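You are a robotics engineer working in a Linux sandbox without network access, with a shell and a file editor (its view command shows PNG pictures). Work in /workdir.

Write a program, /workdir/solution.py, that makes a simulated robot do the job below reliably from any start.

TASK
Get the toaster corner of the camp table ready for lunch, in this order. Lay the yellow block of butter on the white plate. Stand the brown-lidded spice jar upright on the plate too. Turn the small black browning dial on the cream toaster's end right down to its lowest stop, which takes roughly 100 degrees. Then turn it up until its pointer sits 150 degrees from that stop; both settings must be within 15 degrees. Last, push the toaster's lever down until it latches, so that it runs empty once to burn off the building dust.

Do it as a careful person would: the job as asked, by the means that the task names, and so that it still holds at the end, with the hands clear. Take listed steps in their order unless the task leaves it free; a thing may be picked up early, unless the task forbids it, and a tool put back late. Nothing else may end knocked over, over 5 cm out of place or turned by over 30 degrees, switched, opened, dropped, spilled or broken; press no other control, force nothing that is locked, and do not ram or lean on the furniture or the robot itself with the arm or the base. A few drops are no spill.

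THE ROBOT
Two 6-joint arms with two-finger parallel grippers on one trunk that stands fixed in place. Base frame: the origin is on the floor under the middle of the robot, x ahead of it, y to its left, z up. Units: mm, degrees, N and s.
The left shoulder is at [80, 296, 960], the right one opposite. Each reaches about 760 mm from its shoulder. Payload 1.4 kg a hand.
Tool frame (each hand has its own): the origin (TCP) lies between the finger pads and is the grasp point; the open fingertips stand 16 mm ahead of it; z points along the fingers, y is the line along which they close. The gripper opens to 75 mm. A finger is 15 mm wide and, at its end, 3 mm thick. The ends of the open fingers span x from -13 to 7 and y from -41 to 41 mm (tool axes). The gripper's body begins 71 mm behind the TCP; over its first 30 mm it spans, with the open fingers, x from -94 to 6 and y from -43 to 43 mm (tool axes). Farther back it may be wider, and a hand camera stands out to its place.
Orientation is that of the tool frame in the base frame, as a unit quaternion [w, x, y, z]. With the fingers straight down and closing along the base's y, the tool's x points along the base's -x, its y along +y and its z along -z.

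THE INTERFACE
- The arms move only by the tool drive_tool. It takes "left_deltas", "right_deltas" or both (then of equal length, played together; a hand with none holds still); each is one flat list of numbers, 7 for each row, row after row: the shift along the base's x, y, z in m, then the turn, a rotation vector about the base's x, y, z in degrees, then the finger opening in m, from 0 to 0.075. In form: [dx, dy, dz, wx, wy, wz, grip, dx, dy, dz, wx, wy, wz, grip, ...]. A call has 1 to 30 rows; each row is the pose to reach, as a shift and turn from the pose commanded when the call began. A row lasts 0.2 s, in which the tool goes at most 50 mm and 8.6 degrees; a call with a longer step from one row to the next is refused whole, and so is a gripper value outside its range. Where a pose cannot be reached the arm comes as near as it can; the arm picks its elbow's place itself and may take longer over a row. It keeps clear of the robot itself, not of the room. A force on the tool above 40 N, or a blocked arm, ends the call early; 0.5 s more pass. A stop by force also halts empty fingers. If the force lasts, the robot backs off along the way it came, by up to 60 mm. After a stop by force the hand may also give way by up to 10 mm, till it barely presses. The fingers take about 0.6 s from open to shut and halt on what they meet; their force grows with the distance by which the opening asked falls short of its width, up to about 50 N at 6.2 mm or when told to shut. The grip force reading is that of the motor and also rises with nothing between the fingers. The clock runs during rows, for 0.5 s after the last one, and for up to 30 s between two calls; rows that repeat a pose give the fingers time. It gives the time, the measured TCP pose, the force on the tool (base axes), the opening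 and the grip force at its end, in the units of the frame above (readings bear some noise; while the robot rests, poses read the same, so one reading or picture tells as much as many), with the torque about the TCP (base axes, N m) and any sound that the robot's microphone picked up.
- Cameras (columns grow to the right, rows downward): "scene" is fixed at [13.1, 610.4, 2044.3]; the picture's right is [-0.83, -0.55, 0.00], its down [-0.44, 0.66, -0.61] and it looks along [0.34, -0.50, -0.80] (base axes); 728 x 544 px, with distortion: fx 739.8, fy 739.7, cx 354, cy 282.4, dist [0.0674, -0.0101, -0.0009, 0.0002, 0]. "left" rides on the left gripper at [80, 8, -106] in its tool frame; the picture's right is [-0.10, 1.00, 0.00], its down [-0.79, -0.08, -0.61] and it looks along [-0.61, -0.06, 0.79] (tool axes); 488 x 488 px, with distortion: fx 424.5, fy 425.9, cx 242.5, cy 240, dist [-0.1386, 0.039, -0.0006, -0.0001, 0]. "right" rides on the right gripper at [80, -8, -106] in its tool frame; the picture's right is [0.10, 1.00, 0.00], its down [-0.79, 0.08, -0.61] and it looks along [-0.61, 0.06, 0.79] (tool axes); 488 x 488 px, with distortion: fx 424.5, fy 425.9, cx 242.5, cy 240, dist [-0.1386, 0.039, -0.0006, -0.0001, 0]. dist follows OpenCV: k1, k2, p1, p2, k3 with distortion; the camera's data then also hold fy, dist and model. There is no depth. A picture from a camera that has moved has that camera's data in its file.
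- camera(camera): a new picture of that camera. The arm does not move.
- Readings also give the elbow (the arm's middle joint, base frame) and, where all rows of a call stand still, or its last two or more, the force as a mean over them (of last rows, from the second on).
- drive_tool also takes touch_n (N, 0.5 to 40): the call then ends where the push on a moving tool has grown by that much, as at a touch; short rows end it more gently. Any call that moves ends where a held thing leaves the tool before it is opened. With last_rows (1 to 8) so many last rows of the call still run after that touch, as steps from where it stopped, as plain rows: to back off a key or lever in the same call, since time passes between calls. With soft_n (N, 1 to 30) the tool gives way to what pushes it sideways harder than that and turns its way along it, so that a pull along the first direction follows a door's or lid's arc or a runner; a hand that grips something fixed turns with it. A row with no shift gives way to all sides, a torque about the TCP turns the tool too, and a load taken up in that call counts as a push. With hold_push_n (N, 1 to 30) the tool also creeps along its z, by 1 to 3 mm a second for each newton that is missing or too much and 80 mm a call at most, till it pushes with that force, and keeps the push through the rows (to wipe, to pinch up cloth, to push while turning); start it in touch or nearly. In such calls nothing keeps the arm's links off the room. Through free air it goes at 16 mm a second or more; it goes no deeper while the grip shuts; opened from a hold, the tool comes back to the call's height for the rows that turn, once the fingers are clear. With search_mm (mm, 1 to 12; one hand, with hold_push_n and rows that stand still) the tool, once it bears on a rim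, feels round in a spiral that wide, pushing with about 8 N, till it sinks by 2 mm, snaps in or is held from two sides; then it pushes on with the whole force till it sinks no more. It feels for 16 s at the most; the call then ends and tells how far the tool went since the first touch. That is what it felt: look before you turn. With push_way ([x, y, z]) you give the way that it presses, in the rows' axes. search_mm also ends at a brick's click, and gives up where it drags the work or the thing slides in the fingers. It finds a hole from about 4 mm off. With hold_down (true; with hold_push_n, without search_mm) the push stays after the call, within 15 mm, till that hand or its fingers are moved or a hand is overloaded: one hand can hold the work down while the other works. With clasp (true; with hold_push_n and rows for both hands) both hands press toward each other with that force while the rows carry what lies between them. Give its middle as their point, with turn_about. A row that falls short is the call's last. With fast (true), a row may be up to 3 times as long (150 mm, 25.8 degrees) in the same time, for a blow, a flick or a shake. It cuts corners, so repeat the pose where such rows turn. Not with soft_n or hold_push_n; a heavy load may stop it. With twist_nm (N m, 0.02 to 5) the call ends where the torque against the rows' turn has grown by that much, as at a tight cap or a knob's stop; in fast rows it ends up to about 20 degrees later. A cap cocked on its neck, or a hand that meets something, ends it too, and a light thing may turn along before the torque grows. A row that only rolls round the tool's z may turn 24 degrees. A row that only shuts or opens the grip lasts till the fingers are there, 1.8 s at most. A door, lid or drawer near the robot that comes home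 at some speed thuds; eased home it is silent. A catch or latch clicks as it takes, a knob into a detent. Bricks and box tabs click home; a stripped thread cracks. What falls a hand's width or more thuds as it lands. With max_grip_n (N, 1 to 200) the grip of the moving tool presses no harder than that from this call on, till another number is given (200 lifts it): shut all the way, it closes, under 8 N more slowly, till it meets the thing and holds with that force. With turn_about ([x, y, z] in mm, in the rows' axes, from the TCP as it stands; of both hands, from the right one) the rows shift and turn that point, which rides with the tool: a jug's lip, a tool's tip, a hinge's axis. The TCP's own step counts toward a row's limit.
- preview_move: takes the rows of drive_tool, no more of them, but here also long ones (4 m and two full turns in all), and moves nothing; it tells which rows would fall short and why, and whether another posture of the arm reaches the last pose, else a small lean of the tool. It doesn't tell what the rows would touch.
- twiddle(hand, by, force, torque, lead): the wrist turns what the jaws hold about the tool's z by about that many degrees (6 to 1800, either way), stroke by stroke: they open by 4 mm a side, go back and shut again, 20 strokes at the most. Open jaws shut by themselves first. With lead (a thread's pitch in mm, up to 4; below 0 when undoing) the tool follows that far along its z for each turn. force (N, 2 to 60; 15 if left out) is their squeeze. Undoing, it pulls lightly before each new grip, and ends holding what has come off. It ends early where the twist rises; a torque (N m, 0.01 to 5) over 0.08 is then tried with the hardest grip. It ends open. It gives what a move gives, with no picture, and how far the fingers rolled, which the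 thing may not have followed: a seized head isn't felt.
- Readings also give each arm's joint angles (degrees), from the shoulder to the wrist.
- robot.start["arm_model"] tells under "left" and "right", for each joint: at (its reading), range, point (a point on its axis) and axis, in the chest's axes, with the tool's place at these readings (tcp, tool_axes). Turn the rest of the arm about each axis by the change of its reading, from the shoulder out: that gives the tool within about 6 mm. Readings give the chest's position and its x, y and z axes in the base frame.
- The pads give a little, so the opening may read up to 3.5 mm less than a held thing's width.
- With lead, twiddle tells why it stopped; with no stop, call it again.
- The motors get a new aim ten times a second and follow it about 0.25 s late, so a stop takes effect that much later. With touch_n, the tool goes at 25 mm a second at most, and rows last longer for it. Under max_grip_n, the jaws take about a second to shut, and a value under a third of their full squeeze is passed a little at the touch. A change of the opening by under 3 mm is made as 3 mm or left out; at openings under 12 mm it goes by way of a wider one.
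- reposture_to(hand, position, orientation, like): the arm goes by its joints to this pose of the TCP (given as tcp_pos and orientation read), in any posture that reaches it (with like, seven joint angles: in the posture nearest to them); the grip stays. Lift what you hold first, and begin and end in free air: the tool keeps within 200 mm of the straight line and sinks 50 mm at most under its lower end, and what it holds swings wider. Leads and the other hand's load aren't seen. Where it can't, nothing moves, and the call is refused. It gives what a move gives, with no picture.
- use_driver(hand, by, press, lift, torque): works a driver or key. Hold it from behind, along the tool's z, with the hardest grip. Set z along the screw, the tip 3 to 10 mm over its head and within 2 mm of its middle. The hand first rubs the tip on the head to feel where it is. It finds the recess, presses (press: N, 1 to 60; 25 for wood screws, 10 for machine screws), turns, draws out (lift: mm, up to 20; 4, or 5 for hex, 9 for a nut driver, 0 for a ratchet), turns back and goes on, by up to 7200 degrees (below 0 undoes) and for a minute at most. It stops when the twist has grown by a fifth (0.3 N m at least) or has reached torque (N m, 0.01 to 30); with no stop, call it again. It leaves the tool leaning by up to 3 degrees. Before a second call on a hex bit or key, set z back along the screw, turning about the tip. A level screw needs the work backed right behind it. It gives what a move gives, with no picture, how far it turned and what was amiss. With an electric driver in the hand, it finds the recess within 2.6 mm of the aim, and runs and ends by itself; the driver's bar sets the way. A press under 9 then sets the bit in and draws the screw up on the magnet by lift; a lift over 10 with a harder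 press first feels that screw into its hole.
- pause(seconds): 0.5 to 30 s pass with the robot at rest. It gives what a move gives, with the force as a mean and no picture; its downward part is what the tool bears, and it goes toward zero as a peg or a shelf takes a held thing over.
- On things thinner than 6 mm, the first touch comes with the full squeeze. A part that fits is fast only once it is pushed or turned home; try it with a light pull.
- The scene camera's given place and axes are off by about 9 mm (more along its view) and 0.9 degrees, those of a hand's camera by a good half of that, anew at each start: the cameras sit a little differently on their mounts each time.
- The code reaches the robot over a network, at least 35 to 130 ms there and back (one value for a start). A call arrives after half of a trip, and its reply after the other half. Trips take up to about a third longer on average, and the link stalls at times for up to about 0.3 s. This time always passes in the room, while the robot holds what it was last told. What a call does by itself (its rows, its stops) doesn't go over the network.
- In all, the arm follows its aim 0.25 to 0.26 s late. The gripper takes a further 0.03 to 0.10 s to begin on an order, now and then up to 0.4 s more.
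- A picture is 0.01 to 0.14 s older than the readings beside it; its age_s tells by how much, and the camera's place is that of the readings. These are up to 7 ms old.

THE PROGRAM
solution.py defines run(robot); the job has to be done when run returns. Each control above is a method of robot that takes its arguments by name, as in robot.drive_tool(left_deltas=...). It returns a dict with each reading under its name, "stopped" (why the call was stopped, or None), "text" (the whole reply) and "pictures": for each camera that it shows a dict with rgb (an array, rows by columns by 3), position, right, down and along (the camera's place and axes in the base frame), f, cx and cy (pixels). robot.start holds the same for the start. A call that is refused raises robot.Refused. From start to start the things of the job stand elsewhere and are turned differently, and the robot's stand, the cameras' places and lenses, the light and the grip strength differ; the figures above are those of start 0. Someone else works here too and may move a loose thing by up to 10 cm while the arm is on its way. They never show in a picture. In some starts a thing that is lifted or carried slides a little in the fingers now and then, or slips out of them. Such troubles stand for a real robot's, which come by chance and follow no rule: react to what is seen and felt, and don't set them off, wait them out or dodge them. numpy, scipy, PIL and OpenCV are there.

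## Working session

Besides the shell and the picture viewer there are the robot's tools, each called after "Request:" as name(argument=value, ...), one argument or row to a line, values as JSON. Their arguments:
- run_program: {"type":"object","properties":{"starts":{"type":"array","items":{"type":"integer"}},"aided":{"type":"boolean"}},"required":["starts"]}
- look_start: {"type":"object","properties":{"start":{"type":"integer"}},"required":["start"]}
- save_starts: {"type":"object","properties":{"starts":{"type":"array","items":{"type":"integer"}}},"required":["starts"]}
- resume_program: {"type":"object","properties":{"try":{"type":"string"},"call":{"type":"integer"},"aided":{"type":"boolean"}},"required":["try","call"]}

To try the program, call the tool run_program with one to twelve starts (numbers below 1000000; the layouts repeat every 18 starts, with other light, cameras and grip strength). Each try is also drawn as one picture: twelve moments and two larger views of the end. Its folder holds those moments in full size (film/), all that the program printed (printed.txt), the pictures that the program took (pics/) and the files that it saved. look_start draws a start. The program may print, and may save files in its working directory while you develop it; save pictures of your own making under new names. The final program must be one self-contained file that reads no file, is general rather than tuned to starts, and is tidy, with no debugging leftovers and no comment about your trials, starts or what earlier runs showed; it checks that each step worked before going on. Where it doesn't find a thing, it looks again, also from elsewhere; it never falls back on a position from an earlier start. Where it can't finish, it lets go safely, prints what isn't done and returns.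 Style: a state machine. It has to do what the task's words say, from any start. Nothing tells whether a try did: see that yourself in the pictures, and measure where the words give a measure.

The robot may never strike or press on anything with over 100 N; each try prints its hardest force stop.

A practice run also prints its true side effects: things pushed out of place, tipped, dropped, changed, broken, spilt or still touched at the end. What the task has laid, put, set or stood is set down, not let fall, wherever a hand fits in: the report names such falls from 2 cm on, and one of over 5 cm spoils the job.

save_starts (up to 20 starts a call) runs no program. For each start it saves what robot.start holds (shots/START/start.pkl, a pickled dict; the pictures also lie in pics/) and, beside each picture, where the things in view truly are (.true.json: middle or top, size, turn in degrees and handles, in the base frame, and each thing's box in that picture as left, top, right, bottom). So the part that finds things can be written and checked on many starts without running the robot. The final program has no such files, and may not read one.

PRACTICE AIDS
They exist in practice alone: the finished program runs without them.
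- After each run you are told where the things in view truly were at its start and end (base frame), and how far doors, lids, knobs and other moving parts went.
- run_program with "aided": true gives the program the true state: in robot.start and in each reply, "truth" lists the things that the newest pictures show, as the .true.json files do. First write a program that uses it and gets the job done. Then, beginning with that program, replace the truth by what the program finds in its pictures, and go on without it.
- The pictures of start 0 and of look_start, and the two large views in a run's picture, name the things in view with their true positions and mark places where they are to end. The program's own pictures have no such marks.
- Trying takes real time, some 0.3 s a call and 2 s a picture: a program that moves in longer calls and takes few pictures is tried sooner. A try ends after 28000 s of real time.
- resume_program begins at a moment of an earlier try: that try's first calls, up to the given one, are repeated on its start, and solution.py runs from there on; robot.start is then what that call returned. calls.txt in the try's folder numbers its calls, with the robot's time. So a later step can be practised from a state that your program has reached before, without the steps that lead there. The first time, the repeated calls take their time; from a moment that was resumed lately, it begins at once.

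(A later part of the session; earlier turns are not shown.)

```bash
cd /workdir && cat src/10_head.py src/30_arm.py
```

```text
"""Gets the toaster corner ready: butter and spice jar onto the plate, dial set, lever latched.

The scene camera tells roughly where things are. The hand cameras, calibrated on their own
fingertips, guide the last stretch of each move. Units are mm and degrees, in the base frame.
"""
from contextlib import suppress
from dataclasses import dataclass
from enum import Enum, auto
from functools import cached_property
from itertools import islice, product

import cv2
import numpy as np
from scipy.spatial.transform import Rotation

# ---------------------------------------------------------------------------- geometry

X, Y, Z = np.eye(3)
norm = np.linalg.norm


def turn(vector):
    """The rotation matrix of a rotation vector in degrees; also of a stack of them."""
    vector = np.array(vector, float)
    matrices = Rotation.from_rotvec(vector.reshape(-1, 3), degrees=True).as_matrix()
    return matrices.reshape(vector.shape + (3,))


def turn_vector(matrix):
    return Rotation.from_matrix(np.array(matrix)).as_rotvec(degrees=True)


def about(axis, angle):
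    return turn(np.multiply.outer(angle, axis))


def wrap(angle, period=360.0):
    return (angle + period / 2) % period - period / 2


def bearing(vector):
    return np.degrees(np.arctan2(vector[..., 1], vector[..., 0]))


def lattice(*ranges):
    """All points of a grid, from one list of values for each axis."""
    return np.stack(np.meshgrid(*ranges, indexing="ij"), -1).reshape(-1, len(ranges)).astype(float)


def span(reach, step):
    return np.arange(-(reach // step), reach // step + 1) * step


class Pose:
    """A rigid frame, or a stack of them."""

    def __init__(self, p=(0, 0, 0), R=np.eye(3)):
        shape = np.broadcast_shapes(np.shape(p)[:-1], np.shape(R)[:-2])
        self.p, self.R = p + np.zeros(shape + (3,)), R + np.zeros(shape + (3, 3))

    def __call__(self, points):
        return np.asarray(points) @ self.R.swapaxes(-1, -2) + self.p[..., None, :]

    def __mul__(self, other):
        return Pose((self.R @ other.p[..., None])[..., 0] + self.p, self.R @ other.R)

    def __getitem__(self, index):
        index = index if isinstance(index, tuple) else (index,)
        return Pose(self.p[(*index, slice(None))], self.R[(*index, slice(None), slice(None))])

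    def inverse(self):
        return Pose(R=self.R.swapaxes(-1, -2)) * Pose(-self.p)

    def shifted(self, shift):
        return Pose(self.p + shift, self.R)

    def backed(self, distance):
        """Drawn back along its own z."""
        return self.shifted(-distance * self.R[..., 2])

    def nudged(self, step):
        """Shifted by step[:3] and turned about its own origin by step[3:]."""
        return Pose(self.p + step[..., :3], turn(step[..., 3:]) @ self.R)

    def step_to(self, other):
        return np.concatenate([other.p - self.p, turn_vector(other.R @ self.R.swapaxes(-1, -2))], -1)

    @property
    def yaw(self):
        return bearing(self.R[..., 0])


def line(*poses, pace=15.0):
    """Poses along straight legs through the given ones, about pace mm or pace / 5 degrees apart."""
    legs = []
    for start, end in zip(poses, poses[1:]):
        step = start.step_to(end)
        count = int(max(norm(step[:3]), 5 * norm(step[3:])) / pace) + 1
        legs.append(start.nudged(np.linspace(step / count, step, count)))
    return Pose(np.vstack([leg.p for leg in legs]), np.vstack([leg.R for leg in legs]))


def pointing(heading, pitch):
    """The hand's orientation with the fingers pitched down from level and closing sideways."""
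    return about(Z, heading) @ about(Y, np.add(pitch, 90.0))


def box(low, high, bevel=0.0):
    """The corners of a box, with its edges bevelled."""
    low, high = np.array(low, float), np.array(high, float)
    insets = bevel * (1 - np.eye(3)) if bevel else [np.zeros(3)]
    return np.array([c for d in insets for c in product(*zip(low + d, high - d))])


def drum(axis, rings, centre=(0, 0, 0), count=28):
    """Points on a round body about a coordinate axis; rings are (place on the axis, radius)."""
    a = np.arange(count) * 2 * np.pi / count
    points = np.vstack([np.c_[np.full(count, h), r * np.cos(a), r * np.sin(a)] for h, r in rings])
    return np.roll(points, axis, axis=1) + centre


@dataclass(frozen=True)
class Solid:
    """A box from low to high; with two coordinates, a ring about z from (radius, z) to (radius, z)."""
    low: tuple
    high: tuple
    rounding: float = 0.0

    def distance(self, points):
        if len(self.low) == 2:
            points = np.stack([np.hypot(points[..., 0], points[..., 1]), points[..., 2]], -1)
        gaps = np.maximum(self.low - points, points - self.high) + self.rounding
        return norm(np.maximum(gaps, 0), axis=-1) + np.minimum(gaps.max(-1), 0) - self.rounding


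# ---------------------------------------------------------------------------- the things

@dataclass(frozen=True, eq=False)
class Model:
    """Convex parts that stand out from their surroundings in one of a View's colour maps."""
    parts: list
    colour: str
    contrast: float     # a clear edge has at least this step in the colour map
    margin: float       # how far inside and outside the outline the coarse search looks
    agreement: tuple = (0.65, 0.65)     # the share of the outline in sight that must lie on edges, near and far

    @cached_property
    def middle(self):
        return np.vstack(self.parts).mean(0)


@dataclass(frozen=True, eq=False)
class Thing:
    """Its frame has z up and its origin on the table: under its middle, or under the toaster's dial."""
    name: str
    model: Model
    solids: list
    yaws: tuple = (0,)          # the turns that look different
    grips: Pose = None          # the ways to hold it
    spare_grips: Pose = None    # poorer ways, by its top, an end or askew, just to get it to a better place
    width: float = 0.0          # between the fingers
    squeeze: float = 0.0        # N
    closings: tuple = (0.0,)    # the openings to try in turn; fingers told to shut would dent a soft thing
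    skim: float = 0.0           # how high it is carried over the bare table
    skin: np.ndarray = None     # points on its surface that must clear other things
    marking: str = "bright"     # the colour map in which a slide between the fingers shows


TABLE_Z = 880.0
WORK_AREA = lattice(range(280, 780, 5), range(-340, 340, 5), [TABLE_Z])
WELL_HEIGHT, WELL_RADIUS = 6.0, 75.0
PLATE_PROFILE = (80, 92, 129, 130), (WELL_HEIGHT, 16, 25, 0)    # its height at these distances from its middle
DIAL = Pose((0, 0, 38))
DIAL_DEPTH, DIAL_WIDTH = 10.3, 23.0
LEVER_KNOB = Solid((-27.3, 13.5, 152.4), (-5.0, 46.5, 162.0))
LEVER_TRAVEL = 76.0

PANEL_PARTS = [drum(0, [(-DIAL_DEPTH, 10.2), (1 - DIAL_DEPTH, 11.2), (0, 11.5)], DIAL.p),
               drum(0, [(-3.7, 5.6), (-3, 6.3), (0, 6.3)], DIAL.p + 60 * Y),
               box((-1.1, 26.5, 72.3), (-1, 33.5, 150))]
LEVER_PART = box(LEVER_KNOB.low, LEVER_KNOB.high, bevel=1.8)
SLOT_PARTS = [box((51.2, y, 189.9), (216.5, y + 30, 190)) for y in (-12.6, 43.2)]
TOASTER_END = Model(PANEL_PARTS + [LEVER_PART], "dark", 0.3, 3.0)
PANEL = Model(PANEL_PARTS, "dark", 0.3, 3.0)

CASE = Solid((0, -55, -30), (270, 115, 190), rounding=28.0)
MICROWAVE = Solid((-275, 350, 0), (200, 900, 278))
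MICROWAVE_CONTROLS = Solid((-320, 385, 50), (-270, 900, 230))
COUNTER = Solid((-330, -1500, -400), (600, -290, 35))
TABLE_EDGE = -275.0     # from the toaster's end
LID = drum(2, [(85.5, 18.6), (101, 18.6), (102.5, 17.2)])
JAR_SKIN = drum(2, [(height, 21.5) for height in (0, 25, 50, 75, 103)], count=12)
LYING = Pose((-94, 0, 21.5), about(Y, 90.0))    # the jar's frame in that of the fallen jar, which is under its lid


def grips_at(places, headings, pitches):
    place, heading, pitch = lattice(range(len(places)), headings, pitches).T
    return Pose(np.array(places, float)[place.astype(int)], pointing(heading, pitch))


LYING_GRIPS = grips_at([(-37, 0, 25)], [*span(20, 10), *(180 + span(20, 10))], (40, 45, 50, 55, 60, 70))
TABLE = Thing("table", None, [Solid((-300, -1000, -400), (600, 1000, 0))])
FURNITURE = Thing("furniture", None, [MICROWAVE, MICROWAVE_CONTROLS, COUNTER])
TOASTER = Thing("toaster", Model(SLOT_PARTS + [LEVER_PART], "dark", 0.5, 5.0, (0.5, 0.5)), [CASE], yaws=(-6, 0, 6))
LEVER = Thing("lever", Model([LEVER_PART], "dark", 0.3, 3.0), [LEVER_KNOB])
PLATE = Thing("plate", Model([drum(2, [(23, 134), (25, 134)], count=72)], "bright", 0.06, 6.0, (0.5, 0.5)),
              [Solid((-100, 0), (100, WELL_HEIGHT)), Solid((84, 0), (135, 18)), Solid((105, 0), (135, 25))])
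BUTTER = Thing("butter", Model([box((-50, -27.5, 0), (50, 27.5, 36), bevel=2.2)], "yellow", 0.12, 5.0, (0.4, 0.4)),
               [Solid((-50, -27.5, 0), (50, 27.5, 36))], yaws=tuple(range(-90, 90, 10)),
               grips=grips_at([(x, 0, 25) for x in (-9, 0, 9)], (0, 180), (40, 45, 50, 57, 65, 75, 87)),
               spare_grips=grips_at([(0, 0, 43.5), (-28, 0, 25), (0, 0, 25), (28, 0, 25)], (-20, 0, 20, 160, 180, 200),
                                    (36, 40, 45, 50, 57, 65, 75, 87)),
               width=55.0, squeeze=6.0, closings=tuple(np.linspace(53, 49, 9)), skim=20.0,
               skin=lattice(span(50, 12.5), span(27.5, 13.75), (0, 36)), marking="yellow")
JAR = Thing("jar", Model([LID], "brown", 0.12, 4.0, (0.45, 0.7)), [Solid((-21.5, 0), (21.5, 103))],
            grips=grips_at([(0, 0, 50), (0, 0, 58)], range(0, 360, 15), (30, 35, 40, 50, 60, 75)),
            width=43.0, squeeze=25.0, skim=5.0, skin=JAR_SKIN)
FALLEN_JAR = Thing("fallen jar", Model([LYING(LID)], "brown", 0.12, 4.0, (0.35, 0.45)),
                   [Solid((-94, -21.5, 0), (9, 21.5, 43), rounding=10.0)], yaws=tuple(range(0, 180, 20)),
                   grips=LYING_GRIPS[LYING_GRIPS.R[:, 0, 2] < 0.6],     # from lower down its body hides its lid
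                   width=43.0, squeeze=25.0, skim=20.0, skin=LYING(JAR_SKIN))
JARS = JAR, FALLEN_JAR

# Points of a finger in the tool frame, as (x, distance from the pad's face, z).
FINGERTIP = [(7, 0, 16), (7, 2.8, 16), (-4.1, 0, 16), (-4.1, 2.8, 16), (5.6, 0, -6), (5.6, 8, -6), (-22.3, 0, -6)]
FINGER_ROOT = [(6, 0, -3), (6, 8, -3), (-21, 0, -3), (-97, 0, -49), (-97, 0, -86), (7, 0, -86), (7, 30, -62)]


def finger_pair(points, opening):
    return [(np.array(points, float) + opening / 2 * Y) * [1, side, 1] for side in (1, -1)]


# ---------------------------------------------------------------------------- the arms

SIDES = {"right": 1.0, "left": -1.0}
JOINT_RANGES = np.array([[-148, 173], [-88, 118], [2, 175], [-88, 88], [2, 178], [-110, 110]])
UPPER_ARM, FOREARM, FOREARM_BEND, WRIST_LINK = 264.0, 252.2, 13.76, 74.0
WRIST_TO_TCP = Pose((44, 0, 166.3))
JOINT_PLAY = np.array([0.17, 0.7, 0.5, 0.42, 0.27, 0.25])   # how far friction lets a joint trail its aim
JOINT_SOFTNESS = np.array([1, 1, 1, 8, 8, 8])   # how far the same torque bends each joint, relatively
ELBOW_JERK = 0.8        # the elbow sticks, then slips by about this much
PARKED = np.array([0, -40, 128, 76, 90, 0.0])
LOOKOUT = np.array([0, -40, 104, 84, 90, 0.0])
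SHRUG = np.array([0, -5, 0, 0, 0, 0.0])
WIDE, FULL_SQUEEZE = 75.0, 200
EMPTY_GAP = 20.0        # fingers closer than this hold neither the butter nor the jar
ROOM_GOOD, ROOM_ENOUGH = 11.0, 25.0

# The right hand with its camera as spheres in the tool frame: x, y, z, radius. The left one is its mirror image.
HAND = np.vstack([np.c_[lattice((-80, -44, -8), span(30, 30), [-80]), np.full(9, 15)],
                  np.c_[lattice([-44], [0], (-110, -140, -170, -195)), np.full(4, 31)],
                  [(85, -8, -115, 16), (55, -6, -117, 9), (25, -4, -117, 9)]])
# A finger's surface as (x, distance from the pad's face, z), from the tip back.
FINGER_SKIN = np.array([(7, 1.5, 16), (-4, 1.5, 16), (6, 0, -6), (6, 8, -6), (-22, 0, -6),
                        (6, 0, -30), (6, 16, -30), (-22, 12, -30), (-42, 0, -28), (-70, 0, -43), (-96, 0, -48),
                        *lattice((6, -20, -45, -70, -95), [23], (-50, -66))])
# Toward its tip a finger is placed more exactly than the rest of the arm, so its clearance counts for more.
FINGER_WEIGHTS = np.interp(FINGER_SKIN[:, 2], (-50, -6), (1.2, 2.5))
SHORTFALL = 8.0         # a stretched arm may end this far short of a pose
MOST_ERROR = 12.0       # the readings are never off by more degrees than this
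CONTACT_LAG = 16.0      # a hand that falls behind its aim by this much more has met something


def shoulder_of(side):
    return np.array([60, -300 * side, 960])


def links(side, joints):
    """The frames of the elbow, the forearm's end, the wrist centre and the TCP."""
    q1, q2, q3, q4, q5, q6 = np.moveaxis(joints, -1, 0)
    shoulder = Pose(shoulder_of(side), about(Z, side * q1)) * Pose(20 * X, about(Y, q2 - 90))
    elbow = shoulder * Pose(UPPER_ARM * X, about(Y, q3 - FOREARM_BEND))
    forearm = elbow * Pose(FOREARM * X, about(Y, q4 + FOREARM_BEND))
    wrist = forearm * Pose(WRIST_LINK * X)
    hand = wrist * Pose(R=pointing(side * (90 - q5), 0) @ about(Z, side * q6))
    return elbow, forearm, wrist, hand * WRIST_TO_TCP


def forward(side, joints):
    return links(side, joints)[-1]


def solve(side, tcp):
    """The joint angles for TCP poses, and how much reach is to spare (below zero: out of reach)."""
    wrist = (tcp * WRIST_TO_TCP.inverse()).p - shoulder_of(side)
    heading = bearing(wrist)
    R = about(Z, -heading) @ tcp.R
    pitch = np.arctan2(-R[..., 2, 2], R[..., 0, 2])
    swing = np.degrees(np.arcsin(np.clip(R[..., 1, 2], -1, 1)))
    roll = bearing((about(Y, -90.0) @ about(Z, -swing) @ about(Y, -np.degrees(pitch)) @ R)[..., 0])
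    out = np.hypot(wrist[..., 0], wrist[..., 1]) - 20 - WRIST_LINK * np.cos(pitch)
    down = -wrist[..., 2] - WRIST_LINK * np.sin(pitch)
    stretch = np.hypot(out, down)
    bend = np.arccos(np.clip((stretch ** 2 - UPPER_ARM ** 2 - FOREARM ** 2) / (2 * UPPER_ARM * FOREARM), -1, 1))
    lift = np.arctan2(down, out) - np.arctan2(FOREARM * np.sin(bend), UPPER_ARM + FOREARM * np.cos(bend))
    lift, bend, pitch = np.degrees([lift, bend, pitch])
    joints = np.stack([side * heading, lift + 90, bend + FOREARM_BEND, pitch - lift - bend - FOREARM_BEND,
                       90 - side * swing, side * roll], -1)
    to_stops = np.minimum(joints - JOINT_RANGES[:, 0], JOINT_RANGES[:, 1] - joints).min(-1)
    return joints, np.minimum(UPPER_ARM + FOREARM - stretch, 3 * to_stops)


def rises(side, joints):
    """How far a degree of each joint raises the fingertips."""
    heights = forward(side, joints[..., None, :] + 0.01 * np.eye(7, 6, -1))(FINGERTIP[:1])[..., 0, 2]
    return (heights[..., 1:] - heights[..., :1]) / 0.01


def joint_line(*stops):
    legs = [np.linspace(a, b, int(np.ceil(abs(b - a).sum() / 4.5)) + 1)[1:] for a, b in zip(stops, stops[1:])]
    return np.vstack([*legs, stops[-1]])


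def spheres(side, joints):
    """The arm and hand without the fingers, as centres and radii."""
    elbow, forearm, wrist, tcp = links(side, joints)
    centres = [elbow(lattice(np.linspace(0, FOREARM, 7), [0], [0])), forearm([40 * X]),
               wrist([0 * Z, 35 * Z, 70 * Z]), tcp(HAND[:, :3] * [1, side, 1])]
    return np.concatenate(centres, -2), np.r_[np.full(7, 42), np.full(4, 34), HAND[:, 3]]


def distance_to(world, points):
    """From each point to the nearest solid of the things in the world, a dict of their poses."""
    nearest = np.full(points.shape[:-1], np.inf)
    for thing, pose in world.items():
        local = (points - pose.p) @ pose.R
        for solid in thing.solids:
            nearest = np.minimum(nearest, solid.distance(local))
    return nearest


class Trouble(Exception):
    """A step went wrong; the state machine decides how to go on."""


class Arm:
    """One arm. Its methods take true poses; error is what the cameras found the readings to be off by."""

    def __init__(self, robot, name):
        self.robot, self.name, self.side = robot, name, SIDES[name]
        self.error = np.zeros(6)
        self.opening = WIDE
        self.slack = np.zeros(6)        # where each joint's aim stands within its play
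        self._take(robot.start)
        self.aim = self.joints
        self.given_mount = self.read.inverse() * camera_of(robot.start["pictures"][name])
        self.mount = None               # the camera's pose in the tool frame, once found
        self.white = None               # the table's colour in this camera's first, wide view

    def _take(self, reply):
        self.reply = reply
        w, x, y, z = reply[f"{self.name}_orientation"]
        self.read = Pose(reply[f"{self.name}_tcp_pos"], Rotation.from_quat([x, y, z, w]).as_matrix())

    @property
    def joints(self):
        return solve(self.side, self.read)[0]

    @property
    def strain(self):
        """How far the joints' aims lie beyond them, apart from their play: the mark of a load."""
        return self.aim - self.joints - self.slack

    @property
    def lag(self):
        """The same strain, as the shift and turn of the hand."""
        return self.read.step_to(forward(self.side, self.aim - self.slack))

    @property
    def pose(self):
        return self.read.nudged(self.error)

    @property
    def gap(self):
        return self.reply[f"{self.name}_opening"]

    @property
    def squeeze(self):
        return self.reply[f"{self.name}_finger_force"]

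    @property
    def is_empty(self):
        return self.gap < EMPTY_GAP or self.squeeze < 0.5

    def solve(self, poses):
        return solve(self.side, poses.nudged(-self.error))

    def room(self, joints, world, opening=WIDE, tips=True):
        """The clearance of the arm from the world at these joint angles, with or without the fingertips."""
        centres, radii = spheres(self.side, joints)
        first = 0 if tips else 2
        fingers = forward(self.side, joints).nudged(self.error)(np.vstack(finger_pair(FINGER_SKIN[first:], opening)))
        return np.minimum((distance_to(world, centres + self.error[:3]) - radii).min(-1),
                          (np.tile(FINGER_WEIGHTS[first:], 2) * distance_to(world, fingers)).min(-1))

    def rate(self, poses, world, opening=WIDE, tips=True, doubt=0.0):
        """For a stack of poses, the lesser of the reach to spare and the clearance beyond doubt."""
        joints, rating = self.solve(poses)
        within = rating > 0
        if within.any():
            rating[within] = np.minimum(rating[within], self.room(joints[within], world, opening, tips) - doubt)
        return np.minimum(rating, ROOM_ENOUGH)

    def follow(self, path, more_strain=0.0, **options):
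        """Drives the joints along a path, leading each by its play, its strain and any more that is foreseen."""
        path = np.atleast_2d(path)
        slacks, slack = [], self.slack
        for step in np.diff(path, axis=0, prepend=[self.joints]):
            slack = np.clip(slack + 6 * step, -JOINT_PLAY, JOINT_PLAY)
            slacks.append(slack)
        aims = path + slacks + self.strain + more_strain
        for first in range(0, len(path), 30):
            rows = forward(self.side, self.aim).step_to(forward(self.side, aims[first:first + 30]))
            rows = np.c_[rows[:, :3] / 1000, rows[:, 3:], np.full(len(rows), self.opening / 1000)]
            self._take(self.robot.drive_tool(**{f"{self.name}_deltas": rows.ravel().tolist()}, **options))
            if self.reply["stopped"]:
                self.aim, self.slack = self.joints, np.zeros(6)
                raise Trouble(f"the {self.name} arm was stopped: {self.reply['stopped']}")
            self.aim, self.slack = aims[first + len(rows) - 1], slacks[first + len(rows) - 1]

    def glide(self, *poses, pace=15.0, **options):
        """Moves the hand along straight legs."""
        joints, spare = self.solve(line(self.pose, *poses, pace=pace))
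        if spare[-1] < -SHORTFALL:
            raise Trouble(f"the {self.name} arm cannot reach there")
        self.follow(joints, **options)

    def settle(self, pose, within=3.0, most_lag=CONTACT_LAG, **options):
        """Goes to a pose and corrects until the readings agree with it, sparing the elbow small steps."""
        free = self.lag
        for _ in range(4):
            off = self.pose.step_to(pose)
            if norm(off[:3]) < within and norm(off[3:]) < 3:
                return
            if norm(off) > 10 or abs(self.solve(pose)[0] - self.joints)[2] > ELBOW_JERK:
                self.glide(pose, **options)
            else:
                slopes = self.read.step_to(forward(self.side, self.joints + 0.01 * np.diag([1, 1, 0, 1, 1, 1]))) / 0.01
                self.follow(self.joints + np.linalg.lstsq(slopes.T, off, rcond=0.01)[0])
            if norm((self.lag - free)[:3]) > most_lag:
                raise Trouble(f"the {self.name} hand has met something")

    def back_off(self, distance, rise=10.0):
        """Stops pressing and draws the hand back along its fingers and up; where that ends, the shoulder lifts it."""
        joints, spare = self.solve(line(self.pose, self.pose.backed(distance).shifted(rise * Z), pace=10.0))
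        path = np.vstack([[self.joints] * 2, joints[np.minimum.accumulate(spare) > 0]])
        if spare.min() <= 0:
            path = np.vstack([path, joint_line(path[-1], path[-1] + SHRUG)])
        self.follow(path, more_strain=-np.outer(np.minimum(np.arange(1, len(path) + 1) / 3, 1), self.strain))

    def set_fingers(self, opening, squeeze=None):
        self.opening = opening
        self.follow([self.joints] * (8 if squeeze else 2), max_grip_n=squeeze or FULL_SQUEEZE)

    def grasp(self, thing):
        """Closes the fingers on a thing, a little farther each time, until they hold it."""
        for closing in thing.closings:
            with suppress(Trouble):     # a light first touch can read as a loss; the squeeze tells
                self.set_fingers(closing, thing.squeeze)
            if self.squeeze > 0.6 * thing.squeeze:
                break
            self.set_fingers(WIDE)
        if abs(self.gap - thing.width) > 7:
            raise Trouble(f"the {thing.name} is not gripped: the fingers are {self.gap:.0f} mm apart")

    def view(self):
        """A new picture from the hand's camera, with the fingers left out."""
        picture = self.robot.camera(camera=self.name)["pictures"][self.name]
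        self.read = camera_of(picture) * self.given_mount.inverse()
        if self.mount is None and self.gap > 60:
            self.mount = self._find_mount(View(picture, self.pose * self.given_mount, self.white))
        view = View(picture, self.pose * (self.mount or self.given_mount), self.white)
        self.white = view.white
        view.hide(self.pose(part) for points in (FINGERTIP, FINGER_ROOT) for part in finger_pair(points, self.gap))
        return view

    def _find_mount(self, view):
        tips = Model(finger_pair(FINGERTIP, self.gap), "dark", 0.25, 1.5)
        places = self.pose.p + lattice(span(15, 1), span(15, 1), span(15, 3)) @ view.camera.R.T
        rough, *_ = view.search(tips, places, [self.pose.R]) or [self.pose]
        hand = view.fit(tips, rough, (4, 4, 4, 0.4, 0.4, 0.4))
        view.hide(hand(part) for part in finger_pair(FINGER_ROOT, self.gap))
        return hand.inverse() * view.camera if view.match(tips, hand)[1] > 0.85 else None

    def imprint(self, colour):
        """The edges across the strip of a new picture that shows what lies between the fingers."""
        view = self.view()
        column = int(view.project(self.pose.p)[0])
        image = cv2.GaussianBlur(view.colours[colour], (0, 0), 3)
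        return np.diff(image[:int(0.8 * len(image)), column - 35:column + 35], axis=0)

    def error_from(self, seen, true):
        """What the readings are off by, if the hand's camera saw a thing at one pose which truly has another."""
        return self.read.step_to(true * seen.inverse() * self.pose)

    def bodies(self):
        """Convex bodies that cover the arm and its fingers."""
        centres, radii = spheres(self.side, self.joints)
        ball = drum(2, [(-1, 0.5), (0, 1.15), (1, 0.5)], count=8)
        return ([centre + self.error[:3] + (radius + 10) * ball for centre, radius in zip(centres, radii)]
                + [self.pose(np.vstack(finger_pair(FINGER_SKIN, self.gap + 10)))])

    def way(self, start, goal, world):
        """A path of joint angles that keeps about as clear of the world as its ends do, or None."""
        ends = np.array([start, goal])
        start_room, goal_room = self.room(ends, world, self.opening)
        wanted = min(start_room - 2, max(goal_room - 2, 0), ROOM_ENOUGH)
        best, best_room = None, min(wanted, ROOM_GOOD) - 1
        for via in sorted([goal, *self.waypoints(ends)], key=lambda via: abs(ends - via).sum().round(3)):
            path = joint_line(start, via, goal)
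            room = self.room(path, world, self.opening).min()
            if room >= wanted:
                return path
            if room > best_room:
                best, best_room = path, room
        return best

    def waypoints(self, ends):
        """Postures that are drawn in, raised or swung to the robot's middle from the ends and middle of a way."""
        out, up = lattice((0, -50, -110, -180), (0, 50, 110)).T
        inner = ends[:, 0].max()
        for joints in (*ends, ends.mean(0), PARKED):
            for heading in {joints[0], inner, inner + 12}:
                tcp = forward(self.side, np.r_[heading, joints[1:]])
                vias, spare = solve(self.side, tcp.shifted(np.c_[out, 0 * out, up] @ about(Z, self.side * heading).T))
                yield from vias[spare > 10]

    def travel(self, goal, world):
        """Takes the empty hand to these joint angles, clear of the world."""
        path = self.way(self.joints, goal, world)
        if path is None:
            raise Trouble(f"the {self.name} arm finds no clear way")
        self.aim = self.joints + self.slack + np.clip(self.strain, -1, 1)   # a free hand bears no load
        self.follow(path)
```

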